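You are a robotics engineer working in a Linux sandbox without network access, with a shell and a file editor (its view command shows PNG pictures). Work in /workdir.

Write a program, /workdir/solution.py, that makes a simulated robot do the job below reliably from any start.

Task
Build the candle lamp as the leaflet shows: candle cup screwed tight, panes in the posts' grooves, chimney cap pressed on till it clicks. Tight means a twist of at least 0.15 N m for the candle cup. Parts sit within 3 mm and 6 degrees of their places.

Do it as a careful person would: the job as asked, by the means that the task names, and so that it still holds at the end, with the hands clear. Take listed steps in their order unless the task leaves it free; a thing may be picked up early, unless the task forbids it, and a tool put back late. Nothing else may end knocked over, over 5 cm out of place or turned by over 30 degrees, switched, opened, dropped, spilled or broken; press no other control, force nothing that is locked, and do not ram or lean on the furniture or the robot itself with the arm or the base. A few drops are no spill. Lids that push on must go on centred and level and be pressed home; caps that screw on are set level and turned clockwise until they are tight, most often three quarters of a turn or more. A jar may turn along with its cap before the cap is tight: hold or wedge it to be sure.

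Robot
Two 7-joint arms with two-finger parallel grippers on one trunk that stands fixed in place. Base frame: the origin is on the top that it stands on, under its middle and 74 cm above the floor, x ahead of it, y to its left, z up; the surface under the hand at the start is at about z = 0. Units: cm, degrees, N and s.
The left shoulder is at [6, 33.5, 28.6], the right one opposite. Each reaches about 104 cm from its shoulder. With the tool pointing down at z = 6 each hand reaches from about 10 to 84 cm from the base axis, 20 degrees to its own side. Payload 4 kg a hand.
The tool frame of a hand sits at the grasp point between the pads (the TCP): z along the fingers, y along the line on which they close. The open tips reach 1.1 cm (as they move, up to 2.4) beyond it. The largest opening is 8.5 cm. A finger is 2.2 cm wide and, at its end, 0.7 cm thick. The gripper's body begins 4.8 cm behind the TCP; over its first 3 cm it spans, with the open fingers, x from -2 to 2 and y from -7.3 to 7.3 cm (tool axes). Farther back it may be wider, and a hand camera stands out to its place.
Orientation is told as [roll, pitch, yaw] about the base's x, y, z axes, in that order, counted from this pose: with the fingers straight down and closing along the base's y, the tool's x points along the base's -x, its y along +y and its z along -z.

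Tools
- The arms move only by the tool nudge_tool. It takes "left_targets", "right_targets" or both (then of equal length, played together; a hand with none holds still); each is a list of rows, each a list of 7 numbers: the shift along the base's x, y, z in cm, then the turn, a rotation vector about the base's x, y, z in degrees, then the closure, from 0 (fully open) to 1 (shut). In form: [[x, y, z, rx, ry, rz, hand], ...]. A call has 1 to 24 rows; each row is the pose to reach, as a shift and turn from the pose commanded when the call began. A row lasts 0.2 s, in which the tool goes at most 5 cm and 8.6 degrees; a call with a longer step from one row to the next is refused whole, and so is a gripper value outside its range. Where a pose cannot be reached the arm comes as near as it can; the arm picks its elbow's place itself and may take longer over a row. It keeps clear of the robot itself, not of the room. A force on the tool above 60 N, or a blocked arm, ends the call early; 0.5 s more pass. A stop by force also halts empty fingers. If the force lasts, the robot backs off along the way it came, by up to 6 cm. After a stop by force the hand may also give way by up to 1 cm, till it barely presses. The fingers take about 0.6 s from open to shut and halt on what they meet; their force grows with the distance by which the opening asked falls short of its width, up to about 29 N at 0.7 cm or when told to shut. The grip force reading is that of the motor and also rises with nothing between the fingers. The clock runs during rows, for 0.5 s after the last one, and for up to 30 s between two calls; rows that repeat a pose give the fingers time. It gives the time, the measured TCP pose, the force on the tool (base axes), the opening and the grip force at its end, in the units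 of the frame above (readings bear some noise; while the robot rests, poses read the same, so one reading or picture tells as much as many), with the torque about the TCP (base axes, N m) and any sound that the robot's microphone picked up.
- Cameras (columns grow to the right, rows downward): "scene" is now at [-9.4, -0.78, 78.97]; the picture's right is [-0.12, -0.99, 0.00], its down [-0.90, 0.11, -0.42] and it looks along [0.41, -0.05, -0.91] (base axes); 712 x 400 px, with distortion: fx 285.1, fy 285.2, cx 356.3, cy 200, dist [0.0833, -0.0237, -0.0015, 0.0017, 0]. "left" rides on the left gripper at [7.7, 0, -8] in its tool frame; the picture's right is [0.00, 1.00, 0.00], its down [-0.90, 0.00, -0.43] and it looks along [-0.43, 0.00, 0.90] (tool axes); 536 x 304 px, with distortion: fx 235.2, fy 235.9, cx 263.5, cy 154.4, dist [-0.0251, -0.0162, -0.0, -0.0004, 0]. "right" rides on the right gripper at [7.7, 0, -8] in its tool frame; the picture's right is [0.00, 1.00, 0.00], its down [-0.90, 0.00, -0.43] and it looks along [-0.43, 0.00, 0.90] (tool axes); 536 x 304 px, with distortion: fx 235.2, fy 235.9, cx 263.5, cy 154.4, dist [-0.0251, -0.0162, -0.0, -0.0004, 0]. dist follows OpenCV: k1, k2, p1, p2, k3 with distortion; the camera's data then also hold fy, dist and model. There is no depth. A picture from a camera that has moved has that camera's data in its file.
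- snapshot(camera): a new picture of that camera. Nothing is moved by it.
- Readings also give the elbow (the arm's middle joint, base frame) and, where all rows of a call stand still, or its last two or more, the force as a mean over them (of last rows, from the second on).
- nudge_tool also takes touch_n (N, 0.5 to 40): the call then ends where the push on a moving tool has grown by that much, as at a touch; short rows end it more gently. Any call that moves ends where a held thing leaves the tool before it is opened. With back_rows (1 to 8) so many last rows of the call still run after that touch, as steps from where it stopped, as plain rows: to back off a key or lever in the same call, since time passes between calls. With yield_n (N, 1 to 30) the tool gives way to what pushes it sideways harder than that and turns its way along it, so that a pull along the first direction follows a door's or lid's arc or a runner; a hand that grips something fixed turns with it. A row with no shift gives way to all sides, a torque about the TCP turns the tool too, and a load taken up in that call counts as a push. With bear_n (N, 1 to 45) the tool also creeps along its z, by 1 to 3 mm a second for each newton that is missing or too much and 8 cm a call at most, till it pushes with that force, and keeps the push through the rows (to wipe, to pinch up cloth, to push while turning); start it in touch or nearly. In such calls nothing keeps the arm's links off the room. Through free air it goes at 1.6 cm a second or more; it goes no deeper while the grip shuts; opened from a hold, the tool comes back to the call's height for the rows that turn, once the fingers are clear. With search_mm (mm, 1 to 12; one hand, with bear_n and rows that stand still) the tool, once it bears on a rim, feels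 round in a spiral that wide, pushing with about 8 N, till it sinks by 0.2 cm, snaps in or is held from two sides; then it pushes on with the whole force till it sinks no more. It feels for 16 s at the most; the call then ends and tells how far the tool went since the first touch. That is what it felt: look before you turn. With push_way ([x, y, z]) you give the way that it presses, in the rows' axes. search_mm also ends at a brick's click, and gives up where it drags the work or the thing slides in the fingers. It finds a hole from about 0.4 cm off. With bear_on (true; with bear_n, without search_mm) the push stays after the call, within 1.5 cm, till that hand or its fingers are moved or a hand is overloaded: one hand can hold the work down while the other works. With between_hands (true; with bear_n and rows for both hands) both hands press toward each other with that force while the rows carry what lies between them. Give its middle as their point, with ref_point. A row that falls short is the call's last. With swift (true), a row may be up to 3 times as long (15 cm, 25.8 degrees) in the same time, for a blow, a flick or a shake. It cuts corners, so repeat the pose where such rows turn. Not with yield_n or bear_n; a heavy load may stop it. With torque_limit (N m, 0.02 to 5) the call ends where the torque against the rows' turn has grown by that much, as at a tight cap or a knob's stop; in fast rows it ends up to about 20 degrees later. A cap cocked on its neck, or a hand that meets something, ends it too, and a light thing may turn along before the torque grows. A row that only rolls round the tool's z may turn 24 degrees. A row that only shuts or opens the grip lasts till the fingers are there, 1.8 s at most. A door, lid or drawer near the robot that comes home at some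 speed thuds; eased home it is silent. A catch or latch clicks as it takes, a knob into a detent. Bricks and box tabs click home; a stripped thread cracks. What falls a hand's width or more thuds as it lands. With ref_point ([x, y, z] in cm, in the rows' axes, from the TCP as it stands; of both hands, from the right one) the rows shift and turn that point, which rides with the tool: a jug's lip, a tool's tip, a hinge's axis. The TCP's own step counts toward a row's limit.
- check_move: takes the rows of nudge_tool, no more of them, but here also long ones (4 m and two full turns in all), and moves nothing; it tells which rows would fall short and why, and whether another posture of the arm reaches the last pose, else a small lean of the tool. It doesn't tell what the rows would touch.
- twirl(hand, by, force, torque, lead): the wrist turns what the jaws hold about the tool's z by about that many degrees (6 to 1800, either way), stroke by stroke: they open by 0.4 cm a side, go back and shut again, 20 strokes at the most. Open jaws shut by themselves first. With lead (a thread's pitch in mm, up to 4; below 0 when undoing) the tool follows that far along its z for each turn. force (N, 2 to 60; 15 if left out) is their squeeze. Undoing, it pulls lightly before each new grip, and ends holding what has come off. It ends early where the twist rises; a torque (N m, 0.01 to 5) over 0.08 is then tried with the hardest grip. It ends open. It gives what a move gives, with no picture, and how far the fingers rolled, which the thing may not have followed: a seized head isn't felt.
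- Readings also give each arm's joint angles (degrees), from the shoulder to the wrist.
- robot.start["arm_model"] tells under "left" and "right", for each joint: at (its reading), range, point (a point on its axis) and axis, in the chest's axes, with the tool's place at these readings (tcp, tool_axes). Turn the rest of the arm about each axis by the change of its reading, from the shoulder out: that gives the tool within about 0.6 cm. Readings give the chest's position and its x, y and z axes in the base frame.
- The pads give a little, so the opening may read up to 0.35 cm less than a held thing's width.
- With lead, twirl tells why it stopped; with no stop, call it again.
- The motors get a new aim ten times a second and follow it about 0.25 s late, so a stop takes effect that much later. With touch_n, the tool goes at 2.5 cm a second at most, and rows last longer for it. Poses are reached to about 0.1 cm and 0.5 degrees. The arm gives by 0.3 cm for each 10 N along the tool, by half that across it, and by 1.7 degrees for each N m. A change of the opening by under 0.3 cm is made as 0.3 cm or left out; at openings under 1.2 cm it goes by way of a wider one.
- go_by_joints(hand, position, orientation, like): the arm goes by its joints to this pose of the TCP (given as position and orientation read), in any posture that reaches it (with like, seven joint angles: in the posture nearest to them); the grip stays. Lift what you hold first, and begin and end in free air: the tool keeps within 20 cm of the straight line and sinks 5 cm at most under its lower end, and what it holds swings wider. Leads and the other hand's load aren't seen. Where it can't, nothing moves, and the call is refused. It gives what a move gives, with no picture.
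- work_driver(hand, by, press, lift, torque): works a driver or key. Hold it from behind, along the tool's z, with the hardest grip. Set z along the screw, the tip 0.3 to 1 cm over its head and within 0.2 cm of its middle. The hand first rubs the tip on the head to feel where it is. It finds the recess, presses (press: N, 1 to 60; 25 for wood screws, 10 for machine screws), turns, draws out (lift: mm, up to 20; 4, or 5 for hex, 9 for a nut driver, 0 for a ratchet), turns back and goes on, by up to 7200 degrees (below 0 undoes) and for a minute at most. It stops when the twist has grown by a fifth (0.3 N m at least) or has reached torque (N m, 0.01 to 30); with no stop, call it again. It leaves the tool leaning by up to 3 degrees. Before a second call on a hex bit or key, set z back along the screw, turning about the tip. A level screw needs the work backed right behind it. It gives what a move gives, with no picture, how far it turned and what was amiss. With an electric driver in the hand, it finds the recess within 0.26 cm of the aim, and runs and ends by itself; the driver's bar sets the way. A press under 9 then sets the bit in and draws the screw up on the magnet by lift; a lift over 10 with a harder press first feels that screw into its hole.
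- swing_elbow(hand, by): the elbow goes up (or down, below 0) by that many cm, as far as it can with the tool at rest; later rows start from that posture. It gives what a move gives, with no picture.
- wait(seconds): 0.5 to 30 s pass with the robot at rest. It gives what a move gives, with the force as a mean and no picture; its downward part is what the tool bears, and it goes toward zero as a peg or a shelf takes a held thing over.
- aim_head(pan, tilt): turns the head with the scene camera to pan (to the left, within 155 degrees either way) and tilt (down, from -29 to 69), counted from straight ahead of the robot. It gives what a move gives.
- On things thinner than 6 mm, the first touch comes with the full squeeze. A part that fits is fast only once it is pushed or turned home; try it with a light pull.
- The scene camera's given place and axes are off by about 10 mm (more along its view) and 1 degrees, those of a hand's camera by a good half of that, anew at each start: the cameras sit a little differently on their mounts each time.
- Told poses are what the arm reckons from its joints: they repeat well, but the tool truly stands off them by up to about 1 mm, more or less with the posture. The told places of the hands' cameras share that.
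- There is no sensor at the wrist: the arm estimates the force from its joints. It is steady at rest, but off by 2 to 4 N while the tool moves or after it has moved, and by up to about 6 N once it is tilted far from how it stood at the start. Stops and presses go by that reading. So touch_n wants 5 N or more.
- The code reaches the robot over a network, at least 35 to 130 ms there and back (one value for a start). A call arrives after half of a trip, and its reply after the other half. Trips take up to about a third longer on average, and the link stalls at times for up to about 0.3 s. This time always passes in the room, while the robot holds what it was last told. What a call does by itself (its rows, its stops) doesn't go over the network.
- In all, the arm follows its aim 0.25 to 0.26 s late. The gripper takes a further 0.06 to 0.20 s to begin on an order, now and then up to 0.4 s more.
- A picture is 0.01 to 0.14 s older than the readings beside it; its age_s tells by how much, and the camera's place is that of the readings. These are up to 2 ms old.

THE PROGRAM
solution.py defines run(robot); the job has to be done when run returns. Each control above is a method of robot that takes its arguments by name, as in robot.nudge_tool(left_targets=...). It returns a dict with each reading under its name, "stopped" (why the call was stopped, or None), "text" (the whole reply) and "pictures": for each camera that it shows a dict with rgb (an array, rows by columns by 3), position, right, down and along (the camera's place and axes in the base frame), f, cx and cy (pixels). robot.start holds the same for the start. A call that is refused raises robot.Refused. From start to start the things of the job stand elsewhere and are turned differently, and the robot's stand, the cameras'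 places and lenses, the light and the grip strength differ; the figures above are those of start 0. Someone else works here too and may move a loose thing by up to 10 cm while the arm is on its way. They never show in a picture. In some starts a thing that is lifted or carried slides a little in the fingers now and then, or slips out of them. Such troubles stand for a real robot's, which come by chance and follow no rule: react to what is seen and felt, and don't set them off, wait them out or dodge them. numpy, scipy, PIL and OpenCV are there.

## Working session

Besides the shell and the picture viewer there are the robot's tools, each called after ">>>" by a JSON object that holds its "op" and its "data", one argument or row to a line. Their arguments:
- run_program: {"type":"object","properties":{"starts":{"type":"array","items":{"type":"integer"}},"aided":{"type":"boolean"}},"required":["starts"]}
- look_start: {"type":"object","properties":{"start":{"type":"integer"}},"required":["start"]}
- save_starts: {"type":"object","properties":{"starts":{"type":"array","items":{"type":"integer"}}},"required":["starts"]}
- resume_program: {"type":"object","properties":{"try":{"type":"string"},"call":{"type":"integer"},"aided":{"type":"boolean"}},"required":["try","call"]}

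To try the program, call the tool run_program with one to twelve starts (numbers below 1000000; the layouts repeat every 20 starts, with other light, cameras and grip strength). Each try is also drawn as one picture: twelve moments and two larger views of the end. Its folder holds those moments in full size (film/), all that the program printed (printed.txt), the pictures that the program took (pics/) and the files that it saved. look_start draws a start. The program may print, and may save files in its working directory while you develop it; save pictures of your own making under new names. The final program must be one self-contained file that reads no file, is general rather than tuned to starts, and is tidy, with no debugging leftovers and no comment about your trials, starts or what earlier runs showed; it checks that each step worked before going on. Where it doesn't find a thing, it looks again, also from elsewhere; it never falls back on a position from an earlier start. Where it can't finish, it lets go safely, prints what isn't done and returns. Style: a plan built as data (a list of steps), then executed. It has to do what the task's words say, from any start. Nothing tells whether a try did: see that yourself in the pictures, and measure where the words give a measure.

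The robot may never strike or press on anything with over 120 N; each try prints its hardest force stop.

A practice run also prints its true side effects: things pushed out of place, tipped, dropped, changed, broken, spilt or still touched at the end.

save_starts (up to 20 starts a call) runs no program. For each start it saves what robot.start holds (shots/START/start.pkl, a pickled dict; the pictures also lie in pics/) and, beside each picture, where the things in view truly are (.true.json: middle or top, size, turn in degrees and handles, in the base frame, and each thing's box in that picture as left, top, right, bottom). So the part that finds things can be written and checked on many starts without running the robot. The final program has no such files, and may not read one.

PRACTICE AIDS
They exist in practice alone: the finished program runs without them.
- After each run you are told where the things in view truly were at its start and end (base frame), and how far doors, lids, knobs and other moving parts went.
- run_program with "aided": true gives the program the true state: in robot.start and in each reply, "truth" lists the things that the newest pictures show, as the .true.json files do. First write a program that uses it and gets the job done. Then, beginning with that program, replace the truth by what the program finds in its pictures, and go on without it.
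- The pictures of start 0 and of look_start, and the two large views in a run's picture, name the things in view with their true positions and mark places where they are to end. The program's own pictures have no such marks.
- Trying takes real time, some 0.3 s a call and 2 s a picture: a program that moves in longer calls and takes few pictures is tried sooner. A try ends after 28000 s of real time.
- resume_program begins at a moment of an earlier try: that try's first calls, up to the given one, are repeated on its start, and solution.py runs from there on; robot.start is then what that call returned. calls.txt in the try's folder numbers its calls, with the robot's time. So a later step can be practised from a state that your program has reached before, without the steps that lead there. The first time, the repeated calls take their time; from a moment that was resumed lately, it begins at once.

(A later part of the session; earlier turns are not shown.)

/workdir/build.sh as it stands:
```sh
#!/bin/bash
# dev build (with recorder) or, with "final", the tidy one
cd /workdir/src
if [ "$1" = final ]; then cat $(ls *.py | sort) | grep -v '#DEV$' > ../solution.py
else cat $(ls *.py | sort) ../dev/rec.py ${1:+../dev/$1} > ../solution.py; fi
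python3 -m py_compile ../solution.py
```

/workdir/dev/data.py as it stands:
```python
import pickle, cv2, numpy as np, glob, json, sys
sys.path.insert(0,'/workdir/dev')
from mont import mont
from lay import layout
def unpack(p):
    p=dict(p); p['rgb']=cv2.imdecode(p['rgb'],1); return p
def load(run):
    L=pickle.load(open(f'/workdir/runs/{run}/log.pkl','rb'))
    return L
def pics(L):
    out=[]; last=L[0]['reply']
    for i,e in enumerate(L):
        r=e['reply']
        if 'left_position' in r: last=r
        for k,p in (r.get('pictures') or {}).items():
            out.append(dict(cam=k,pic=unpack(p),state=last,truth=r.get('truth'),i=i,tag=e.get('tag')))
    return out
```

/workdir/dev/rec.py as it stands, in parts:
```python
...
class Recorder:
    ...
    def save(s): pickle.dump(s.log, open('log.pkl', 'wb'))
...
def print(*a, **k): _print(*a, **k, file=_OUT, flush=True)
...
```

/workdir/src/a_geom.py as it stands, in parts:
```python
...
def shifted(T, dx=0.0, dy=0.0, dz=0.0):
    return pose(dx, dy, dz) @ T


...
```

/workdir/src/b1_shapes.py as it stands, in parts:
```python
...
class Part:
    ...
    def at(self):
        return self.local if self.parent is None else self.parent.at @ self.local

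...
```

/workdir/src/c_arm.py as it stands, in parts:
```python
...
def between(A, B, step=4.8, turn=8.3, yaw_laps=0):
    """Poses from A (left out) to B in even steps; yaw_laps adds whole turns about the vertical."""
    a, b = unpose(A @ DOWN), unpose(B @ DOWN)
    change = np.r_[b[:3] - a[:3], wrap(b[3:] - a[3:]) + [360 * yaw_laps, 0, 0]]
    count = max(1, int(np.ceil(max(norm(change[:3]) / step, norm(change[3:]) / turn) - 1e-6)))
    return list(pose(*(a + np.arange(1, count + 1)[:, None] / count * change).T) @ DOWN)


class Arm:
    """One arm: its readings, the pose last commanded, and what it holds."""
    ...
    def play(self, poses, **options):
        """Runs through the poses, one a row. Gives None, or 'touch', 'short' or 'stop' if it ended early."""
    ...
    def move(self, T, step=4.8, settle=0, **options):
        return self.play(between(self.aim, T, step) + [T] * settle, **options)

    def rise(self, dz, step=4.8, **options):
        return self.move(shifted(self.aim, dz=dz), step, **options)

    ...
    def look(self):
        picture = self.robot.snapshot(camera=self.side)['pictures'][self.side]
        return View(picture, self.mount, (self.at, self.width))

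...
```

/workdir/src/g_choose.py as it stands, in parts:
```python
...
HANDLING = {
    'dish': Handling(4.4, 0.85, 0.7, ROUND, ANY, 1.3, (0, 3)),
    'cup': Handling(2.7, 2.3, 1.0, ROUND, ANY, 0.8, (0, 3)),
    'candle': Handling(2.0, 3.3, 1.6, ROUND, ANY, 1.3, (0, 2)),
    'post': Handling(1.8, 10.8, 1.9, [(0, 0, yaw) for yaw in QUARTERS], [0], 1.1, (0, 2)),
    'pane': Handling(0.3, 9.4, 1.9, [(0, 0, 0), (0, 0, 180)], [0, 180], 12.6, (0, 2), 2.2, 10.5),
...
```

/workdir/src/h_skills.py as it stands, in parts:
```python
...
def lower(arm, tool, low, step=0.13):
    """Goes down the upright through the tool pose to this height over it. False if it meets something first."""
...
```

```bash
cd /workdir && grep -n "" runs/022_start2/out.txt | sed -n 1,175p | cut -c1-150
```

```text
1:  found foot [31.07  2.22] 0.79 0.98
2:   [jump] 4 left [29.    2.22 31.5 ]
3:   [short] 35 right row 9 (row 9: joint 1 at its end (1 is at the shoulder); short by 2.5 cm and 7.0 degrees)
4:   [jump] 37 right [43.   -1.78 31.5 ]
5:  found foot [31.92  2.3 ] 0.92 0.87
6:  found frame [ 14.   -20.16] 0.85 0.9
7:  found post rack [28.46 14.51] 0.8 0.44
8:  found pane rack [ 37.03 -11.31] 0.71 0.39
9:  found roof [39.37 27.29] 0.84 0.46
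10:  found candle [45.21  0.24] 0.92 0.8
11:  found cap [12.71  0.68] 0.81 0.67
12:  found dish [26.49 27.37] 0.84 0.55
13:  found cup [6.27 9.42] 0.74 0.61
14:   grooves [0.07 0.25 0.15 0.05] [6, 2, 0, 4]
15:   grooves [0.06 0.08 0.28 0.29] [4, 2, 1, 8]
16:   grooves [0.07 0.32 0.34 0.04] [2, 2, 3, 8]
17:   grooves [0.06 0.28 0.32 0.05] [2, 1, 2, 6]
18:drip dish over the stud right 0.9 [ 26.5   27.36   2.46 140.    -8.     0.  ] 87.3
19:   sight dish 0.66 [-0.01  0.22  0.  ]
20:   grip 4.44
21:   held 0.65 [0.04 0.02]
22:   sight foot 0.7 [0.08 0.11 0.06]
23:   in hand dish 0.7 0.71 [ 0.01  0.06 -0.04 -0.06  0.44  0.32]
24:   poke [ 0.04  0.03 -0.03] [-0.5 -0.3  2.8]
25:     spot [0. 0.] got [0.04 0.03]
26:   sight foot 0.69 [-0.02  0.01 -0.09]
27:   placed 0.53 [ 0.09 -0.01  0.03  0.    5.09  4.74]
28:candle cup on the stud right 1.6 [   6.56    9.67    3.62 -140.    -16.      0.  ] 129.6
29:   sight cup 0.75 [-0.06  0.01  0.  ]
30:   grip 2.69
31:   held 0.58 [0.01 0.  ]
32:   sight foot 0.61 [-0.07 -0.04  0.07]
33:   in hand cup 0.69 0.7 [-0.03 -0.05 -0.01 -0.14 -0.01 -0.61]
34:   poke [ 0.03 -0.04 -0.01] [1.3 0.3 3.4]
35:     spot [0. 0.] got [ 0.01 -0.02]
36:   sight foot 0.54 [ 0.09 -0.    0.11]
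37:   placed 0.63 [-0.08 -0.09 -0.07  0.    0.25 -1.04]
38:screw left 22 [  32.04    2.31    6.18 -116.82    0.      0.  ] 154.6
39:   sight foot 0.81 [0.01 0.   0.02]
40:   grip 2.6
41:   stroke 168 None 168.0 [-1.5  3.9 12.7] 2.6 -0.07 [0.4, -0.22, -0.04]
42:   grip 2.69
43:   stroke 168 None 336.0 [-2.4  1.8 11.6] 2.69 -0.11 [0.45, 0.15, 0.01]
44:   grip 2.65
45:   stroke 168 None 504.0 [-1.1  2.2 12.1] 2.65 -0.06 [0.16, 0.44, -0.01]
46:   grip 2.69
47:   stroke 168 None 672.0 [ 0.9  2.1 11.5] 2.65 -0.06 [0.39, 0.76, -0.18]
48:   grip 2.69
49:   [stop] 94 stopped in row 10 (left hand): the torque grew by the amount asked; the commanded pose is now the measured one
50:   stroke 64 stop 736.0 [-1.9 -1.4  0.1] 2.69 -0.07 [0.37, 0.29, 0.09]
51:   grip 2.69
52:   stroke 168 None 904.0 [-1.3  2.7 12.1] 2.69 -0.08 [0.07, 0.27, -0.01]
53:   grip 2.65
54:   stroke 168 None 1072.0 [-2.9 -0.4 11.1] 2.65 -0.04 [0.27, 0.36, -0.18]
55:   grip 2.69
56:   [stop] 106 stopped in row 13 (left hand): the torque grew by the amount asked; the commanded pose is now the measured one
57:   stroke 96 stop 1168.0 [-2.1  0.3 -0.2] 2.6 -0.14 [-0.14, -0.1, -0.17]
58:   grip 2.6
59:   [stop] 110 stopped in row 2 (left hand): the torque grew by the amount asked; the commanded pose is now the measured one
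60:   stroke 0 stop 1168.0 [-1.3 -0.9 -0.4] 2.65 -0.03 [0.06, 0.04, -0.03]
61:   sight foot 0.81 [ -0.01  -0.14 -13.53]
62:candle in the cup left 0.0 [45.21  0.24  4.12 20.    0.    0.  ] 262.2
63:   sight candle 0.94 [0.1  0.02 0.  ]
64:   grip 2.0
65:   held 0.63 [ 0.09 -0.04]
66:   sight foot 0.77 [ 0.06  0.02 -0.  ]
67:   in hand candle 0.73 0.73 [-0.06 -0.05  0.1  -0.45 -0.02  0.2 ]
68:   poke [0.1 0.  0. ] [-1.2 -0.4  3. ]
69:     spot [0. 0.] got [ 0.1 -0. ]
70:   placed 0.93 [ 0.07  0.01  0.04  0.   -0.54  0.23]
71:post 1 in the foot left 0.0 [20.97 12.52 12.63 89.92  0.    0.  ] 291.6
72:   sight post rack 0.59 [ 0.03  0.05 -0.1 ]
73:   grooves [0.25 0.15 0.05 0.07] [2, 0, 5, 6]
74:   grip 1.79
75:   held 0.58 [0.04 0.01]
76:   sight foot 0.68 [-0.01  0.01 -0.05]
77:   poke [0.07 0.01 0.99] [-1.4  0.   2.8]
78:     spot [0. 0.] got [0.07 0.05]
79:   poke [0.07 0.01 1.  ] [-0.5  1.8  3. ]
80:     spot [-0.02 -0.02] got [0.07 0.03]
81:   poke [ 0.06 -0.02  1.07] [ 0.  -0.4  2.9]
82:     spot [-0.06  0.02] got [-0.08 -0.02]
83:   poke [ 0.08 -0.05  1.11] [-0.1  0.6  3.7]
84:     spot [ 0.04 -0.08] got [ 0.04 -0.14]
85:   sight foot 0.67 [-0.01 -0.01  0.01]
86:   poke [ 0.07 -0.02  0.85] [ 0.5  0.  -0.1]
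87:     spot [0. 0.] got [0.06 0.05]
88:   poke [0.1  0.03 0.99] [-0.2  0.8  1.6]
89:     spot [-0.02 -0.02] got [0.03 0.01]
90:   poke [0.11 0.01 1.  ] [1.4 0.5 2.5]
91:     spot [-0.08  0.02] got [0.03 0.01]
92:   poke [0.07 0.   1.1 ] [0.6 0.7 2.6]
93:     spot [-0.02 -0.1 ] got [-0.04 -0.1 ]
94:   poke [ 0.07 -0.05  0.98] [ 1.8 -0.2  2.8]
95:     spot [-0.04  0.1 ] got [0.01 0.04]
96:   poke [ 0.07 -0.01  1.09] [-1.9  0.3  2.9]
97:     spot [ 0.1  -0.08] got [ 0.08 -0.08]
98:   poke [0.07 0.01 1.08] [-0.2  0.1  2.6]
99:     spot [-0.12  0.  ] got [-0.16  0.02]
100:   sight foot 0.67 [-0.03 -0.04  0.17]
101:   poke [0.09 0.01 1.  ] [-0.8 -1.9  2.9]
102:     spot [0. 0.] got [0.06 0.08]
103:   poke [0.04 0.06 0.99] [-1.   1.6  2.4]
104:     spot [-0.02 -0.02] got [0.02 0.06]
105:   poke [0.06 0.01 1.09] [-0.9 -0.8  1.9]
106:     spot [ 0.02 -0.06] got [ 0.03 -0.14]
107:   poke [-0.01 -0.03  1.08] [-1.2 -0.3  2. ]
108:     spot [-0.08  0.  ] got [-0.14 -0.1 ]
109:   poke [0.05 0.01 1.02] [-1.  -2.   3.1]
110:     spot [ 0.1  -0.02] got [ 0.08 -0.01]
111:   poke [0.09 0.02 0.99] [-0.1 -1.   3.4]
112:     spot [-0.08  0.06] got [-0.03  0.03]
113:   poke [ 0.06 -0.04  1.1 ] [ 1.2 -1.3  2.9]
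114:     spot [-0.04 -0.08] got [-0.02 -0.17]
115:   poke [ 0.09 -0.02 -0.01] [-1.2 -0.6  3.6]
116:     spot [-0.06  0.14] got [-0.02  0.08]
117:   sight foot 0.67 [-0.02 -0.01  0.06]
118:   placed 0.51 [ 0.05 -0.01  0.03  1.38 -0.4  -0.26]
119:post 2 in the foot left 0.0 [ 26.01  16.55  12.63 179.55   0.     0.  ] 419.4
120:   sight post rack 0.6 [-0.04 -0.01 -0.05]
121:   grooves [0.28 0.29 0.05 0.08] [1, 8, 5, 2]
122:   grip 1.79
123:   held 0.69 [0.04 0.  ]
124:   sight foot 0.71 [0.01 0.07 0.01]
125:   poke [0.08 0.01 1.17] [0.  1.1 2.9]
126:     spot [0. 0.] got [0.1  0.09]
127:   poke [ 0.09 -0.05  1.26] [ 0.2 -3.2  2.9]
128:     spot [-0.02  0.  ] got [ 0.03 -0.07]
129:   poke [ 0.05 -0.04  1.26] [-1.1 -0.8  2.2]
130:     spot [-0.04  0.04] got [-0.06 -0.02]
131:   poke [ 0.06 -0.05  1.23] [-0.4 -0.5  2.1]
132:     spot [0.08 0.  ] got [ 0.07 -0.05]
133:   sight foot 0.7 [ 0.01 -0.02 -0.12]
134:   poke [ 0.04 -0.    1.24] [-1.4 -0.4  1.9]
135:     spot [0. 0.] got [0.05 0.02]
136:   poke [ 0.09 -0.08  1.23] [-2.3 -0.8  3.2]
137:     spot [-0.04 -0.02] got [ 0.03 -0.08]
138:   poke [ 0.07 -0.01  1.17] [ 0.3 -0.2  2.5]
139:     spot [-0.04  0.06] got [-0.01  0.09]
140:   poke [ 0.06 -0.02  1.24] [ 0.7 -0.7  1.8]
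141:     spot [-0.08 -0.04] got [-0.07 -0.03]
142:   poke [ 0.07 -0.04  1.23] [ 0.1 -1.6  3.5]
143:     spot [0.12 0.  ] got [ 0.14 -0.01]
144:   poke [ 0.07 -0.05  1.24] [ 0.  -1.4  3.4]
145:     spot [-0.12  0.06] got [-0.1   0.04]
146:   poke [ 0.07 -0.07  1.12] [-1.6 -1.   2.4]
147:     spot [0.08 0.12] got [0.1  0.09]
148:   sight foot 0.7 [-0.   -0.01  0.06]
149:   poke [ 0.09 -0.05  1.24] [-1.  -0.3  2.8]
150:     spot [0. 0.] got [ 0.1  -0.03]
151:   poke [ 0.02 -0.07  1.25] [-0.3 -1.4  4. ]
152:     spot [-0.02  0.  ] got [-0.04 -0.04]
153:   poke [ 0.1  -0.04  1.11] [ 0.  -0.2  2.8]
154:     spot [0.   0.08] got [0.07 0.13]
155:   poke [ 0.09 -0.06  1.24] [-1.2  0.2  2.4]
156:     spot [-0.08  0.06] got [-0.04  0.03]
157:   poke [ 0.07 -0.08  1.24] [-0.8 -1.   2.8]
158:     spot [ 0.02 -0.1 ] got [ 0.03 -0.14]
159:   poke [ 0.07 -0.03  1.2 ] [-0.5 -1.1  3.7]
160:     spot [0.08 0.04] got [0.09 0.06]
161:   poke [ 0.09 -0.08  1.24] [-1.8 -0.6  3.2]
162:     spot [-0.12 -0.06] got [-0.09 -0.1 ]
163:   poke [ 0.05 -0.04  1.14] [ 1.3 -1.   1.9]
164:     spot [-0.06  0.12] got [-0.02  0.12]
165:   poke [ 0.07 -0.03  1.24] [-1.5 -1.2  3.2]
166:     spot [-0.16  0.04] got [-0.16  0.06]
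167:   poke [ 0.08 -0.1   1.24] [ 1.  -0.2  2.2]
168:     spot [ 0.12 -0.08] got [ 0.13 -0.13]
169:   poke [ 0.08 -0.06  1.25] [-0.6  0.7  3.4]
170:     spot [0.18 0.02] got [0.19 0.01]
171:   poke [ 0.06 -0.06  1.25] [-2.8 -2.5  3.2]
172:     spot [ 0.02 -0.04] got [ 0.01 -0.05]
173:   putting back: the post does not go in
174:   sight post rack 0.59 [ 0.01 -0.01  0.01]
175:   poke [ 0.05 -0.03  0.15] [-2.3 -0.5  3.6]
```

```bash
cd /workdir && cat dev/lib.py && grep -A62 "^top frame" runs/022_start19/out.txt | head -90 | cut -c1-150
```

```text
import sys,time; sys.path.insert(0,'/workdir/dev')
from data import *
import glob as _g
for _f in sorted(_g.glob('/workdir/src/*.py')): exec(compile(open(_f).read(),_f,'exec'))
np.set_printoptions(precision=2,suppress=True,linewidth=220)
def tool_of(st,side):
    r,p,y=st[side+'_orientation']; return pose(*st[side+'_position'],y,p,r)@DOWN
def mkviews(L):
    M={k:Part('mount',np.eye(4)) for k in ('left','right','scene')}; V=[]
    for p in pics(L):
        c=p['cam']; v=View(p['pic'],M[c],None if c=='scene' else (tool_of(p['state'],c),p['state'][c+'_grip_width'])); v.cam=c; v.i=p['i']; v.truth=p['truth']; v.tag=p['tag']; V.append(v)
    return V,M
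NAMES={'lamp foot':'foot','drip dish':'dish','lamp candle':'candle','grooved post':'post','amber pane':'pane','lamp top frame':'frame','lamp roof':'roof','candle cup':'cup','chimney cap':'cap'}
def truth_of(V):
    T=[]
    for v in V:
        for t in v.truth or []:
            if t['name'] in NAMES and not any(u['name']==t['name'] and norm(np.array(u['centre'])-t['centre'])<.5 for u in T): T.append(t)
    return T
def true_parts(T):
    return [Part(NAMES[t['name']],pose(t['centre'][0],t['centre'][1],t['foot_top_z'][0],t['yaw'])) for t in T]
def draw(v,parts,things=None,scale=3,pad=12,box=None,gamma=.75):
    things=things or parts
    U=[v.pixels(v.visible_edges(p,things)[:,:3],p.at) for p in parts]; uv=np.vstack(U)
    if box is None:
        if not len(uv): return np.zeros((10,10,3),np.uint8)
        lo=np.maximum(uv.min(0)-pad,0).astype(int); hi=(uv.max(0)+pad).astype(int)
    else: lo,hi=np.array(box[:2]),np.array(box[2:])
    im=cv2.resize(np.ascontiguousarray(v.rgb[lo[1]:hi[1],lo[0]:hi[0]]),None,fx=scale,fy=scale,interpolation=cv2.INTER_CUBIC)
    im=(255*(im/255.)**gamma).astype(np.uint8)
    for p in uv: cv2.circle(im,tuple(((p-lo+.5)*scale*16-8).astype(int)),13,(0,255,255),-1,cv2.LINE_AA,4)
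    return im
top frame on the posts right 2.4 [   7.51   15.11    2.74 -169.22   24.      0.  ] 615.1
   sight frame 0.88 [-0.01 -0.03  0.12]
   grip 3.08
   held 0.78 [ 0.01 -0.1 ]
   sight foot 0.54 [-0.01  0.    0.15]
   in hand frame 0.36 0.67 [ 0.04 -0.09 -0.41 -0.21 -0.47 -0.68]
   poke [-0.06  0.07  0.09] [ 0.2 -0.6  5.7]
     spot [0. 0.] got [-0.05  0.09]
   sight foot 0.0 [ 0.  0. -0.]
   sight foot 0.54 [-0.   -0.    0.02]
   in hand frame 0.64 0.64 [ 0.05  0.02 -0.04 -0.02  0.44  0.16]
   poke [-0.05  0.08  0.08] [-0.7 -1.3  4.8]
     spot [0. 0.] got [-0.05  0.09]
   sight foot 0.0 [ 0.  0. -0.]
   sight foot 0.53 [-0.01 -0.01  0.21]
   in hand frame 0.64 0.64 [ 0.02  0.02 -0.05  0.07  0.45  0.18]
   poke [-0.   0.1  0.1] [-0.4 -1.2  4.8]
     spot [0. 0.] got [-0.    0.09]
   sight foot 0.0 [ 0.  0. -0.]
   putting back: the frame does not go in
   retry: the frame does not go in
top frame on the posts right 2.6 [ 7.87 15.17  2.74 10.78 24.   -0.  ] 685.7
   sight frame 0.91 [-0.05  0.1   0.09]
   grip 3.08
   held 0.62 [0.03 0.03]
   sight foot 0.61 [-0.04  0.06 -0.33]
   in hand frame 0.61 0.62 [-0.1  -0.02  0.1  -0.03 -0.18  0.82]
   poke [-0.09  0.04  1.08] [ 0.4 -0.9  2.3]
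     spot [0. 0.] got [-0.1   0.06]
   poke [-0.04 -0.01 -0.03] [0.2 0.3 1.9]
     spot [ 0.02 -0.02] got [ 0.02 -0.04]
   sight foot 0.0 [0. 0. 0.]
   sight foot 0.65 [ 0.   -0.03 -0.07]
   in hand frame 0.62 0.64 [-0.06 -0.03  0.09 -0.16 -0.7   0.89]
   poke [-0.06  0.07  1.04] [0.6 0.  0.9]
     spot [0. 0.] got [-0.07  0.1 ]
   poke [-0.03  0.07 -0.01] [ 0.9 -1.6  3.8]
     spot [ 0.   -0.02] got [0.01 0.02]
   sight foot 0.0 [0. 0. 0.]
   sight foot 0.65 [0.03 0.01 0.  ]
   in hand frame 0.36 0.6 [-0.09 -0.02 -0.46 -0.04  1.36 -0.44]
   poke [-0.04  0.11  0.49] [-0.8 -0.3  1.7]
     spot [0. 0.] got [-0.02  0.11]
   push [-0.03  0.29  0.36] [-0.8 -0.4  8.8]
   sight foot 0.0 [0. 0. 0.]
   putting back: the frame does not go in
   retry: the frame does not go in
top frame on the posts left 2.7 [ 11.03  19.81   2.74 100.78 -24.     0.  ] 771.9
   sight frame 0.87 [-0.03  0.12 -0.29]
   grip 3.08
   held 0.53 [0.06 0.02]
   sight foot 0.47 [ 0.06 -0.04  0.1 ]
   in hand frame 0.11 0.67 [ 0.01 -0.01 -0.51 -0.23 -0.24  1.83]
   poke [-0.05 -0.06  0.07] [-0.2 -1.1  3.7]
     spot [0. 0.] got [-0.05 -0.07]
   sight foot 0.58 [ 0.05 -0.04  0.17]
   placed 0.84 [ 0.    0.01  0.03 -0.07  0.35 -0.02]
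roof on the frame left 0.0 [38.65 67.99  6.45 79.84  0.    0.  ] 808.5
   sight roof 0.4 [-0.04  0.02  0.14]
   grip 2.96
   held 0.42 [0.05 0.02]
   sight foot 0.7 [0.06 0.   0.13]
   in hand roof 0.65 0.65 [-0.03 -0.06 -0.    0.08 -0.15 -0.09]
   poke [-0.04 -0.03 -0.03] [-1.6 -0.6  3.3]
     spot [0. 0.] got [-0.02 -0.02]
   placed 0.54 [ 0.01  0.02 -0.01 -0.04 -0.55 -0.3 ]
chimney cap on the roof left 3.6 [  10.35   42.9     2.58 -120.    -32.      0.  ] 835.0
   sight cap 0.76 [0.01 0.03 0.  ]
   grip 4.32
   held 0.42 [0.04 0.  ]
   sight foot 0.5 [-0.06  0.02  0.01]
   in hand cap 0.47 0.67 [-0.04 -0.12 -0.28  0.26  2.06 -3.48]
   poke [ 0.03 -0.11  1.01] [-2.2 -1.4  3.9]
     spot [0. 0.] got [ 0.04 -0.11]
   poke [-0.02 -0.06  0.12] [-1.7 -0.4  3.4]
     spot [0.   0.02] got [-0.04  0.  ]
   placed 0.54 [-0.01  0.04 -0.01 -0.   -0.62 -0.99]
press cap left [29.59 40.87 24.07 73.75  0.    0.  ] 869.0
   sight foot 0.49 [ 0.06 -0.11 -0.19]
   cap 10 [ 0.   -0.06  0.06] [-0.8 -1.6  1.8]
   cap 18 [ 0.03 -0.05  0.05] [-0.9 -0.2  4. ]
   [heard] 460 snap
   cap 26 [ 0.04 -0.02 -0.07] [-2.1  0.1  3.4]
The lamp is built.
```

```bash
cd /workdir && grep -l search_mm dev/*.py; grep -A22 "^roof" runs/022_start0/out.txt | head -40 | cut -c1-170; grep -B3 -A16 "fingers miss" runs/022_start0/out.txt | cut -c1-150; for s in 6 10 13 19; do grep -A32 "^candle in" runs/022_start$s/out.txt | sed '/^post/,$d' | cut -c1-150; done
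```

```text
dev/t1.py
dev/t4.py
roof on the frame right 0.0 [38.47 17.71  6.45 -2.05  0.    0.  ] 635.9
   sight roof 0.57 [-0.02  0.19  0.15]
   grip 3.0
   held 0.64 [-0.04  0.05]
   [stop] 331 stopped in row 3 (right hand): the held thing left the tool; the commanded pose is now the measured one
   retry: the roof slipped out
roof on the frame right 0.0 [38.47 17.71  6.45 -2.05  0.    0.  ] 660.4
   sight roof 0.57 [-0.15  0.45  0.27]
   grip 3.0
   held 0.58 [-0.01  0.05]
   sight foot 0.74 [-0.15  0.04 -0.11]
   in hand roof 0.71 0.72 [ 0.04  0.01  0.02  0.1  -0.5   0.11]
   poke [-0.02  0.02 -0.03] [-1.6  1.4  3.9]
     spot [0. 0.] got [-0.04  0.01]
   placed 0.62 [ 0.02 -0.01 -0.04 -0.07  0.05 -0.21]
chimney cap on the roof right 3.1 [ 11.74   3.78   2.59 180.   -24.     0.  ] 682.0
   sight cap 0.87 [-0.23  0.12  0.  ]
   grip 4.35
   held 0.58 [ 0.   -0.02]
   sight foot 0.61 [-0.09  0.01  0.04]
   in hand cap 0.61 0.61 [-0.01 -0.01  0.03  0.08  0.13 -0.22]
   poke [0.06 0.03 0.1 ] [0.1 1.4 6.8]
     spot [0. 0.] got [0.06 0.03]
   placed 0.71 [-0.12 -0.02 -0.06  0.    1.69 -0.59]
press cap right [ 31.84  -9.    24.07 165.48   0.     0.  ] 710.0
   sight foot 0.63 [ 0.11 -0.04 -0.05]
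   cap 10 [ 0.01 -0.02  0.07] [-0.3 -0.6  4.8]
   [heard] 368 snap
   cap 18 [0.03 0.05 0.06] [-0.8  1.2  4.5]
candle cup on the stud left 0.0 [ 16.54 -11.27   3.68   0.     0.     0.  ] 106.7
   sight cup 0.78 [0.08 0.01 0.  ]
   grip 0.0
   retry: the fingers miss the cup
candle cup on the stud left 0.0 [ 16.62 -11.26   3.68   0.     0.     0.  ] 116.7
   sight cup 0.03 [0.12 0.33 0.  ]
  looking again for cup
  found cup [14.92 -5.69] 0.83 0.77
   retry: the cup has moved
candle cup on the stud left 0.1 [ 14.92  -5.69   3.68 100.     0.     0.  ] 127.1
   sight cup 0.75 [-0.05  0.07  0.  ]
   grip 2.65
   held 0.72 [ 0.02 -0.01]
   sight foot 0.83 [-0.04  0.02  0.04]
   in hand cup 0.73 0.73 [-0.01  0.02 -0.03 -0.1  -0.29  0.09]
   poke [-0.02  0.03 -0.01] [1.5 0.5 1.2]
     spot [0. 0.] got [-0.02  0.03]
   sight foot 0.83 [-0.02  0.01  0.06]
   placed 0.64 [-0.02  0.03 -0.08 -0.    0.06  0.01]
screw left 22 [  32.16   -9.16    6.18 -113.25    0.      0.  ] 150.1
candle in the cup left 1.2 [41.88  7.74  4.12 60.    0.    0.  ] 297.5
   sight candle 0.88 [0.   0.03 0.  ]
   grip 2.0
   held 0.74 [ 0.06 -0.02]
   sight foot 0.77 [ 0.01 -0.01  0.05]
   in hand candle 0.68 0.61 [-0.05 -0.02  0.07  0.48 -0.34  0.21]
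   poke [0.02 0.03 1.32] [0.3 0.8 1.6]
     spot [0. 0.] got [0.02 0.02]
   poke [-0.08  0.02  1.41] [-0.5  0.4  2.3]
     spot [-0.04 -0.04] got [-0.14 -0.04]
   poke [0.   0.05 1.29] [-0.2  1.9  2.7]
     spot [ 0.04 -0.06] got [ 0.05 -0.02]
   poke [0.02 0.   1.31] [ 2.7 -0.4  1.1]
     spot [-0.06  0.06] got [-0.02  0.03]
   sight foot 0.78 [-0.06 -0.03 -0.01]
   in hand candle 0.65 0.66 [-0.04 -0.06  0.09 -0.08 -0.46  0.09]
   poke [-0.06  0.07  1.38] [-0.3  0.8  4.4]
     spot [0. 0.] got [-0.07  0.06]
   poke [-0.02  0.06  1.31] [0.2 3.  4.3]
     spot [ 0.02 -0.02] got [0.03 0.  ]
   poke [-0.01  0.    1.37] [-0.9  1.8  2. ]
     spot [-0.06 -0.06] got [-0.04 -0.11]
   poke [-0.01 -0.05 -0.01] [-1.6  1.6  8.4]
     spot [0.06 0.08] got [ 0.08 -0.  ]
   placed 0.91 [ 0.01 -0.05  0.07  0.   -0.35 -0.4 ]
candle in the cup right 19.4 [ 54.32 -11.49   4.11 -40.    -8.    -0.  ] 220.7
   sight candle 0.87 [ 0.14 -0.09  0.  ]
   grip 2.01
   held 0.58 [0.07 0.05]
   sight foot 0.81 [-0.03  0.01  0.06]
   in hand candle 0.63 0.65 [-0.18  0.11  0.22  0.21 -0.53 -1.31]
   poke [ 0.09 -0.01  1.4 ] [ 0.6 -0.6  3.8]
     spot [0. 0.] got [ 0.1  -0.02]
   poke [ 0.03 -0.03  1.36] [ 0.  -0.3  5.5]
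     spot [-0.02  0.  ] got [-0.03 -0.03]
   poke [ 0.02 -0.06  1.4 ] [-0.4  0.3  4.3]
     spot [0.   0.08] got [-0.02  0.03]
   poke [ 0.05 -0.02  1.41] [0.3 1.1 5.3]
     spot [ 0.02 -0.1 ] got [ 0.04 -0.1 ]
   sight foot 0.81 [-0.01 -0.   -0.02]
   in hand candle 0.65 0.67 [-0.16  0.1   0.16 -0.47 -0.22 -0.75]
   poke [ 0.06 -0.04  1.38] [ 0.8 -0.9  5. ]
     spot [0. 0.] got [ 0.06 -0.05]
   poke [ 0.04 -0.03  1.39] [-0.1 -0.3  4.4]
     spot [-0.04  0.02] got [-0.03  0.01]
   poke [ 0.06 -0.08  1.41] [0.9 0.1 4.7]
     spot [0.04 0.08] got [0.07 0.02]
   poke [ 0.01 -0.05  0.  ] [-1.   0.   4.1]
     spot [-0.06 -0.08] got [-0.09 -0.1 ]
   placed 0.88 [ 0.08 -0.07  0.    0.   -0.3  -0.94]
candle in the cup right 1.3 [ 37.43 -62.62   4.12 120.     0.     0.  ] 219.8
   sight candle 0.7 [-0.05  0.13  0.  ]
   grip 2.02
   held 0.67 [ 0.04 -0.04]
   sight foot 0.82 [-0.02 -0.01  0.03]
   in hand candle 0.69 0.71 [ 0.   -0.03  0.04 -0.03  0.42 -0.01]
   poke [ 0.05 -0.04  1.42] [-0.4  0.5  2.6]
     spot [0. 0.] got [ 0.06 -0.04]
   poke [-0.01  0.03  1.16] [ 0.  -0.4 -1.5]
     spot [-0.04  0.02] got [-0.07  0.06]
   poke [ 0.07 -0.01  1.4 ] [0.8 0.8 3.7]
     spot [-0.04 -0.06] got [ 0.02 -0.07]
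   poke [ 0.06 -0.05  1.39] [-0.2 -0.6  3.3]
     spot [0.06 0.06] got [0.09 0.01]
   sight foot 0.84 [ 0.02 -0.   -0.01]
   in hand candle 0.7 0.7 [ 0.02 -0.    0.01 -0.03 -0.1  -0.03]
   poke [ 0.06 -0.01  1.38] [0.8 0.3 3.3]
     spot [0. 0.] got [ 0.07 -0.01]
   poke [-0.02  0.04  1.29] [-0.5 -0.7  3. ]
     spot [-0.04  0.  ] got [-0.09  0.04]
   poke [0.07 0.01 1.4 ] [-0.5 -1.3  1.5]
     spot [-0.02 -0.08] got [ 0.04 -0.08]
   poke [0.01 0.   1.39] [0.2 0.3 3.1]
     spot [0.02 0.08] got [0.   0.08]
   poke [ 0.04 -0.04  1.39] [-0.2 -0.7  2.1]
     spot [-0.08 -0.06] got [-0.06 -0.12]
   poke [ 0.04 -0.02  1.39] [-0.3 -0.7  4.5]
     spot [0.12 0.06] got [0.14 0.03]
   poke [ 0.03 -0.04  0.01] [ 1.1 -0.8  3. ]
     spot [-0.06  0.14] got [-0.06  0.09]
   placed 0.9 [ 0.04 -0.06  0.    0.   -0.49 -1.05]
candle in the cup left 0.7 [  43.99   36.03    4.12 -100.      0.      0.  ] 218.2
   sight candle 0.77 [-0.03 -0.08  0.  ]
   grip 2.01
   held 0.51 [0.03 0.04]
   sight foot 0.66 [0.04 0.02 0.01]
   in hand candle 0.71 0.73 [-0.03 -0.01 -0.04 -0.02  0.3   0.73]
   poke [ 0.   -0.07  1.27] [ 0.1 -3.4  3.3]
     spot [0. 0.] got [ 0.   -0.07]
   poke [-0.04 -0.    1.37] [-1.  -0.9  5.3]
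     spot [0.   0.04] got [-0.03  0.08]
   poke [ 0.   -0.01  1.33] [-0.3 -0.4  5.2]
     spot [0.08 0.  ] got [0.1  0.01]
   poke [ 0.04 -0.02  1.31] [ 0.1 -1.4  4. ]
     spot [-0.08 -0.02] got [-0.03 -0.02]
   sight foot 0.62 [-0.   -0.    0.01]
   in hand candle 0.73 0.75 [-0.   -0.01 -0.04  0.03  0.25  0.72]
   poke [ 0.    0.   -0.02] [-1.4 -1.7  4.5]
     spot [0. 0.] got [0.01 0.01]
   placed 0.88 [ 0.05  0.01  0.12 -0.   -0.49 -0.53]
```

```bash
cd /workdir && cat > dev/pk.py <<'E'
"""heights of pokes against their offset from the poke that went in"""
import sys,glob,re,numpy as np
import matplotlib; matplotlib.use('Agg'); import matplotlib.pyplot as plt
num=lambda s:np.array([float(x) for x in re.findall(r'-?\d+\.?\d*',s)])
S={}
for f in sorted(sum((glob.glob(f'/workdir/runs/{r}_start*/out.txt') for r in sys.argv[1:]),[])):
    cur=None
    for l in open(f):
        if not l.startswith(' ') or 'putting back' in l:
            if cur and len(cur)>1 and kind: S.setdefault(kind,[]).append((f,np.array(cur)))
            cur=[]; kind=next((x for x in l.split() if x in('dish','candle','post','pane','frame','roof','cap')),None) if not l.startswith(' ') else None
            if 'candle cup' in l: kind='cup'
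            if 'chimney' in l: kind='cap'
        elif ' poke ' in l: h=num(l)[2]
        elif ' got ' in l: cur.append([*num(l.split('got')[1]),h])
for k,v in S.items():
    print(k,len(v))
    for f,a in v:
        if len(a)>3: print('  ',f.split('/')[3],' '.join('(%d,%d|%d)'%tuple(np.rint(100*(p-[a[-1,0],a[-1,1],0]))) for p in a),'in at',a[-1,:2])
E
python3 dev/pk.py 020 021 022 2>&1 | cut -c1-420
```

```text
Traceback (most recent call last):
  File "/workdir/dev/pk.py", line 3, in <module>
    import matplotlib; matplotlib.use('Agg'); import matplotlib.pyplot as plt
    ^^^^^^^^^^^^^^^^^
ModuleNotFoundError: No module named 'matplotlib'
```

```bash
cd /workdir && sed -i '/matplotlib/d' dev/pk.py && python3 dev/pk.py 020 021 022 2>&1 | cut -c1-460; grep -n -B2 -A6 search_mm dev/t4.py | head -60
```

```text
candle 5
   022_start10 (19,8|140) (6,7|136) (7,13|140) (13,0|141) (15,5|138) (6,11|139) (16,12|141) (0,0|0) in at [-0.09 -0.1 ]
   022_start13 (12,-13|142) (-1,-3|116) (8,-16|140) (15,-8|139) (13,-10|138) (-3,-5|129) (10,-17|140) (6,-1|139) (0,-21|139) (20,-6|139) (0,0|1) in at [-0.06  0.09]
   022_start19 (-1,-8|127) (-4,7|137) (9,0|133) (-4,-3|131) (0,0|-2) in at [0.01 0.01]
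   022_start6 (-6,2|132) (-22,-4|141) (-3,-2|129) (-10,3|131) (-15,6|138) (-5,0|131) (-12,-11|137) (0,0|-1) in at [ 0.08 -0.  ]
post 17
   022_start0 (6,8|99) (12,-5|105) (14,2|84) (0,0|0) in at [-0.09 -0.03]
   022_start13 (-1,2|98) (-5,3|88) (-6,-3|101) (-4,6|100) (0,0|0) in at [ 0.05 -0.02]
   022_start13 (20,6|109) (7,-2|100) (7,9|108) (0,0|0) in at [-0.08 -0.02]
   022_start19 (2,-5|97) (4,1|101) (13,2|107) (6,-12|96) (2,-3|94) (5,-1|100) (21,-5|107) (16,5|108) (9,-12|100) (8,5|102) (0,0|-3) in at [-0.09  0.01]
   022_start19 (3,0|111) (8,11|121) (5,-5|113) (-1,-1|112) (6,4|114) (16,7|121) (5,-1|113) (6,7|115) (0,0|11) in at [-0.07 -0.04]
   022_start2 (9,-3|99) (9,-5|100) (-6,-10|107) (6,-22|111) (8,-3|85) (5,-7|99) (5,-7|100) (-2,-18|110) (3,-4|98) (10,-16|109) (-14,-6|108) (8,0|100) (4,-2|99) (5,-22|109) (-12,-18|108) (10,-9|102) (-1,-5|99) (0,-25|110) (0,0|-1) in at [-0.02  0.08]
   022_start2 (9,14|117) (2,-2|126) (-7,3|126) (6,0|123) (4,7|124) (2,-3|123) (-2,14|117) (-8,2|124) (13,4|123) (-11,9|124) (9,14|112) (9,2|124) (-5,1|125) (6,18|111) (-5,8|124) (2,-9|124) (8,11|120) (-10,-5|124) (-3,17|114) (-17,11|124) (12,-8|124) (18,6|125) (0,0|125) in at [ 0.01 -0.05]
   022_start2 (3,-16|125) (-3,-2|117) (-6,-11|126) (2,2|114) (5,-3|114) (-7,-13|127) (0,0|16) in at [0.02 0.04]
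   022_start8 (12,-8|99) (10,-4|99) (4,-10|102) (0,0|0) in at [-0.05  0.02]
pane 2
frame 2
   022_start19 (-8,-5|108) (4,-15|-3) (-5,-1|104) (3,-9|-1) (0,0|49) in at [-0.02  0.11]
cap 1
22-            rep=A.go([c[0]+off[0],c[1]+off[1],11.9],step=.2,touch_n=7); A.st(f'down {off}'); extra(rep)
23-            if i==2:
24:                rep=A.go(bear_n=8,search_mm=5,hold=2); A.st('search'); extra(rep)
25-            if A.p[2]<12.7: break
26-        A.shot(f'p{i}in'); pn(A,'post',T); pn(A,'foot',F)
27-        if i==0:
28-            rep=A.by([0,0,-1],step=.2,touch_n=25); A.st('push'); extra(rep)
29-            rep=A.by([0,0,1],step=.2,touch_n=7); A.st('pull'); extra(rep); A.shot('pull'); pn(A,'post',T); pn(A,'foot',F)
30-            rep=A.by([0,0,-1.5],step=.2,touch_n=7); A.st('push'); extra(rep)
```

```bash
cd /workdir && sed -n 190,200p runs/022_start10/calls.txt | cut -c1-200; python3 - <<'E'
import sys; sys.path.insert(0,'dev')
from lib import *
L=load('022_start10')
for i in (192,195,196,197,198,201,202,206):
    r=L[i]['reply']; print(i,L[i]['kind'],r.get('left_position'),r.get('left_orientation'),r.get('left_elbow'),'| R',r.get('right_position'),r.get('right_elbow'))
E
grep -n -A8 check_move dev/*.py | head -40
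```

```text
190 380.1 s snapshot
191 383.5 s nudge_tool
192 383.6 s snapshot
193 387.7 s nudge_tool
194 388.9 s nudge_tool
195 389.0 s snapshot
196 390.0 s nudge_tool
197 390.9 s nudge_tool
198 391.6 s nudge_tool
199 392.8 s nudge_tool
200 393.7 s nudge_tool
192 snapshot None None None | R None None
195 snapshot None None None | R None None
196 nudge_tool [13.44, -26.62, 13.78] [-0.2, -7.8, -177.9] [8.89, 1.29, 56.09] | R [23.23, -58.05, 37.96] [2.4, -34.41, 70.52]
197 nudge_tool [13.43, -26.62, 13.77] [-0.2, -7.8, -177.9] [8.89, 1.29, 56.09] | R [23.23, -58.05, 37.96] [2.4, -34.41, 70.52]
198 nudge_tool [13.43, -26.62, 13.77] [-0.2, -7.8, -177.9] [8.89, 1.29, 56.09] | R [23.23, -58.05, 37.96] [2.4, -34.41, 70.52]
201 go_by_joints [13.46, -26.59, 38.4] [-0.2, -7.6, -178.0] [13.11, 1.51, 55.61] | R [23.23, -58.04, 37.95] [2.4, -34.41, 70.52]
202 nudge_tool [13.43, -26.55, 23.12] [-0.1, -7.6, -178.0] [14.11, 4.39, 58.39] | R [23.23, -58.04, 37.95] [2.4, -34.41, 70.52]
206 nudge_tool [13.45, -26.62, 23.02] [-0.2, -7.6, -178.1] [14.6, 4.4, 58.2] | R [23.23, -58.04, 37.95] [2.4, -34.41, 70.52]
dev/rec.py:19:            if name != 'snapshot' and name != 'check_move': s.last = rep
dev/rec.py-20-            if rep.get('truth'): s.truth = rep['truth']
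dev/rec.py-21-            s.log.append(dict(kind=name, args=kw, reply=s._pack(rep), tag=s.tag, t=s.last.get('t')))
dev/rec.py-22-            for k in rep:
dev/rec.py-23-                if 'out of reach' in k: print('   [short]', len(s.log) - 1, k[:5], rep[k])
dev/rec.py-24-            if rep.get('stopped') and "row's line" not in rep['stopped']: print('   [stop]', len(s.log) - 1, rep['stopped'])
dev/rec.py-25-            if rep.get('heard'): print('   [heard]', len(s.log) - 1, rep['heard'])
dev/rec.py-26-            if name == 'go_by_joints': print('   [jump]', len(s.log) - 1, kw['hand'], np.array(kw['position']))
dev/rec.py-27-            return rep
```

```bash
cd /workdir && python3 - <<'E'
import sys; sys.path.insert(0,'dev')
from lib import *
L=load('022_start2')
for i,e in enumerate(L):
    if e.get('tag') in('post 1 in the foot','candle in the cup') :
        r=e['reply']
        if e['kind']=='snapshot' or (r.get('left_position') and r['left_position'][2]<(12.0 if 'post' in e['tag'] else 7.5)): print(i,e['tag'][:6],e['kind'],r.get('left_position'),r.get('left_orientation'),r.get('left_grip_width'))
E
cat dev/t7.py | head -30
```

```text
117 candle snapshot None None None
118 candle nudge_tool [45.38, 0.23, 4.17] [-0.1, 0.0, 19.8] 4.44
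119 candle nudge_tool [45.37, 0.24, 4.17] [-0.1, 0.0, 19.8] 2.0
120 candle snapshot None None None
121 candle nudge_tool [45.39, 0.28, 7.2] [-0.1, 0.0, 19.8] 2.0
123 candle snapshot None None None
130 candle snapshot None None None
132 post 1 snapshot None None None
135 post 1 snapshot None None None
138 post 1 snapshot None None None
153 post 1 snapshot None None None
177 post 1 snapshot None None None
202 post 1 snapshot None None None
205 post 1 snapshot None None None
def run(robot):
    L=Arm2(robot,'left'); A=Arm2(robot,'right')
    A.to([36,-30,34],180,z=34)
    z=np.array([0,-1.,0]); y=np.cross(z,[0,0,1.]); R=np.c_[np.cross(y,z),y,z]
    L.go([36,20,34]); L.jump([36,20,31.],R); L.go(hold=2)
    def both(n):
        A.go(hold=1); L.shot(n); SHOTS[n+'_A']=(SHOTS[n][0],None,A.p,A.R,A.w,'pose'); pickle.dump(SHOTS,open('shots.pkl','wb'))
    for yaw in (180,90):
        A.go([36,-10,24],Rz(yaw)@R0)
        for w in (8.5,4.5,1.8):
            A.go(g=G(w)); both(f'g{yaw}_{w}')
    A.go([36,-10,12+9],g=G(6)); both('wrist')
    for name,xy,z,w,yaw in (('cap',[12.9,-.3],.15+tip(4.4),6,180),('cup',[45.1,-9.6],1.3+tip(2.6),4,-70),('dish',[43.1,9.2],.12+tip(4.5),6,-70)):
        A.go(g=G(w)); A.to(xy+[20],yaw,z=20)  if name!='dish' else (A.go([36,-10,20]),A.go([43,0,20]))
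        if name=='dish': break
        A.go(xy+[z],hold=1); A.go(g=1.); A.st(name); A.go(xy+[20])
        A.to([36,-4,39],-90 if name=='cup' else 180,z=20); A.go([36,-4,39],Rz(90 if name=='cap' else -90)@R0); A.go([36,6,39.5]); both(name); A.go([36,6,36]); both(name+'2'); A.go([36,-4,36])
        A.go(xy+[20],Rz(yaw)@R0); A.go(xy+[z+.1]); A.go(g=G(w)); A.go(xy+[20])
    A.go([36,-30,34])
    p,R=Arm.cam_at(L,[0,0,15],36,90,25); print(p); L.go([36,24,36]); L.jump([25,24,40],Rz(90)@R0)
    L.go([15,15,40],Rz(-90)@R0 if 0 else L.Q); L.shot('m0')
```

```bash
cd /workdir && python3 - <<'E'
import sys; sys.path.insert(0,'dev')
from lib import *
L=load('022_start2')
for i in list(range(122,130))+list(range(196,204)):
    e=L[i]; r=e['reply']; print(i,e['tag'][:6],e['kind'],r.get('left_position'),r.get('left_orientation'),r.get('left_grip_width'))
E
cat > dev/u1.py <<'E'
def run(robot):
    robot=Recorder(robot); arm=Arm(robot,'left'); arm.opening=0.0; tool=arm.at.copy(); how=HANDLING['post']
    rng=np.random.default_rng(1)
    for k in range(44):
        off=rng.normal(size=2)*0.06
        arm.move(shifted(tool,0,0,1.0),step=.5)
        T=shifted(tool,*off)
        climb=between(arm.aim,shifted(arm.aim,dz=1.5),1.5)
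        arm.play(climb+climb[-1:]+between(climb[-1],shifted(T,dz=2.5),2.5))
        lower(arm,T,-.3); a=(arm.at-tool)[:3,3].copy(); out=[a]
        for n in (12,18):
            if (arm.at-tool)[2,3]>.5:
                arm.rise(-1.3,step=.2,touch_n=n); out.append((arm.at-tool)[:3,3].copy())
        print(k,*out,arm.force)
        if k%11==10: arm.look(); print([(t['centre'],t['tilt']) for t in robot.truth if t['name'] in('lamp foot','grooved post')])
    robot.save()
E
./build.sh u1.py
```

```text
122 candle nudge_tool [32.04, 2.21, 11.33] [-0.1, 0.0, 9.5] 2.0
123 candle snapshot None None None
124 candle nudge_tool [32.16, 2.18, 11.2] [-0.1, 0.0, 9.6] 2.0
125 candle nudge_tool [32.16, 2.22, 8.08] [-0.1, 0.0, 9.6] 2.0
126 candle nudge_tool [32.15, 2.21, 7.97] [-0.1, 0.0, 9.6] 2.0
127 candle nudge_tool [32.16, 2.21, 7.97] [-0.1, 0.0, 9.6] 2.0
128 candle nudge_tool [32.16, 2.17, 7.79] [0.0, 0.0, 9.6] 3.24
129 candle nudge_tool [32.12, 2.17, 15.85] [-0.1, 0.0, 9.6] 3.24
196 post 1 nudge_tool [27.22, -1.35, 14.66] [-0.1, -0.2, -10.2] 1.79
197 post 1 nudge_tool [27.28, -1.37, 13.31] [-0.1, -0.2, -10.2] 1.79
198 post 1 nudge_tool [27.28, -1.38, 13.31] [-0.1, -0.2, -10.2] 1.79
199 post 1 nudge_tool [27.27, -1.13, 14.62] [-0.2, -0.3, -10.2] 1.79
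200 post 1 nudge_tool [27.27, -1.13, 12.21] [-0.1, -0.3, -10.2] 1.79
201 post 1 nudge_tool [27.28, -1.13, 12.2] [-0.1, -0.2, -10.2] 1.79
202 post 1 snapshot None None None
203 post 1 nudge_tool [27.27, -1.17, 12.05] [-0.1, -0.2, -10.2] 2.99
```

>>> {"op": "resume_program", "data": {
  "try": "022_start2",
  "call": 201,
  "aided": true
}}

```text
start 2: the program ran to its end; ended at 804 s after 236 calls; force stops 0; side effects: lamp post is still touched; picture: runs/023_start2/film.png
truly, at the start (base frame, cm): lamp foot middle [32.0, 2.4, 1.7], turned -177.0 degrees; drip dish middle [26.5, 27.6, 0.5], turned 12.0 degrees; lamp candle middle [45.3, 0.3, 2.5], turned -117.0 degrees; grooved post middle [21.0, 12.6, 8.2], turned 90.0 degrees; grooved post middle [26.0, 16.6, 8.2], turned 180.0 degrees; grooved post middle [31.0, 12.6, 8.2], turned 90.0 degrees; grooved post middle [36.0, 16.6, 8.2], turned 90.0 degrees; amber pane middle [29.6, -10.7, 6.9], turned -94.0 degrees; amber pane middle [34.8, -11.1, 6.9], turned -94.0 degrees; amber pane middle [39.5, -11.4, 6.9], turned -94.0 degrees; amber pane middle [44.5, -11.7, 6.9], turned -94.0 degrees; lamp top frame middle [14.0, -20.1, 0.6], turned 163.0 degrees; lamp roof middle [39.4, 27.4, 3.3], turned -85.0 degrees; candle cup middle [6.3, 9.5, 1.5], turned -135.0 degrees; chimney cap middle [12.7, 0.8, 1.1], turned 23.0 degrees; pane holder middle [37.2, -11.2, 1.4], turned -94.0 degrees
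truly, at the end (base frame, cm): lamp foot middle [31.8, 2.2, 1.7], turned 169.0 degrees; drip dish middle [31.8, 2.1, 2.4], turned 42.0 degrees; lamp candle middle [31.8, 2.2, 6.3], turned -128.0 degrees; grooved post middle [27.1, -1.1, 7.8], turned -10.0 degrees; grooved post middle [26.0, 16.6, 8.2], turned 180.0 degrees; grooved post middle [31.0, 12.6, 8.2], turned 90.0 degrees; grooved post middle [36.0, 16.6, 8.2], turned 90.0 degrees; amber pane middle [29.6, -10.7, 6.9], turned -94.0 degrees; amber pane middle [34.8, -11.1, 6.9], turned -94.0 degrees; amber pane middle [39.5, -11.4, 6.9], turned -94.0 degrees; amber pane middle [44.5, -11.7, 6.9], turned -94.0 degrees; lamp top frame middle [14.0, -20.1, 0.6], turned 163.0 degrees; lamp roof middle [39.4, 27.4, 3.3], turned -85.0 degrees; candle cup middle [31.8, 2.2, 3.7], turned -163.0 degrees; chimney cap middle [12.7, 0.8, 1.1], turned 23.0 degrees; pane holder middle [37.2, -11.2, 1.4], turned -94.0 degrees
```

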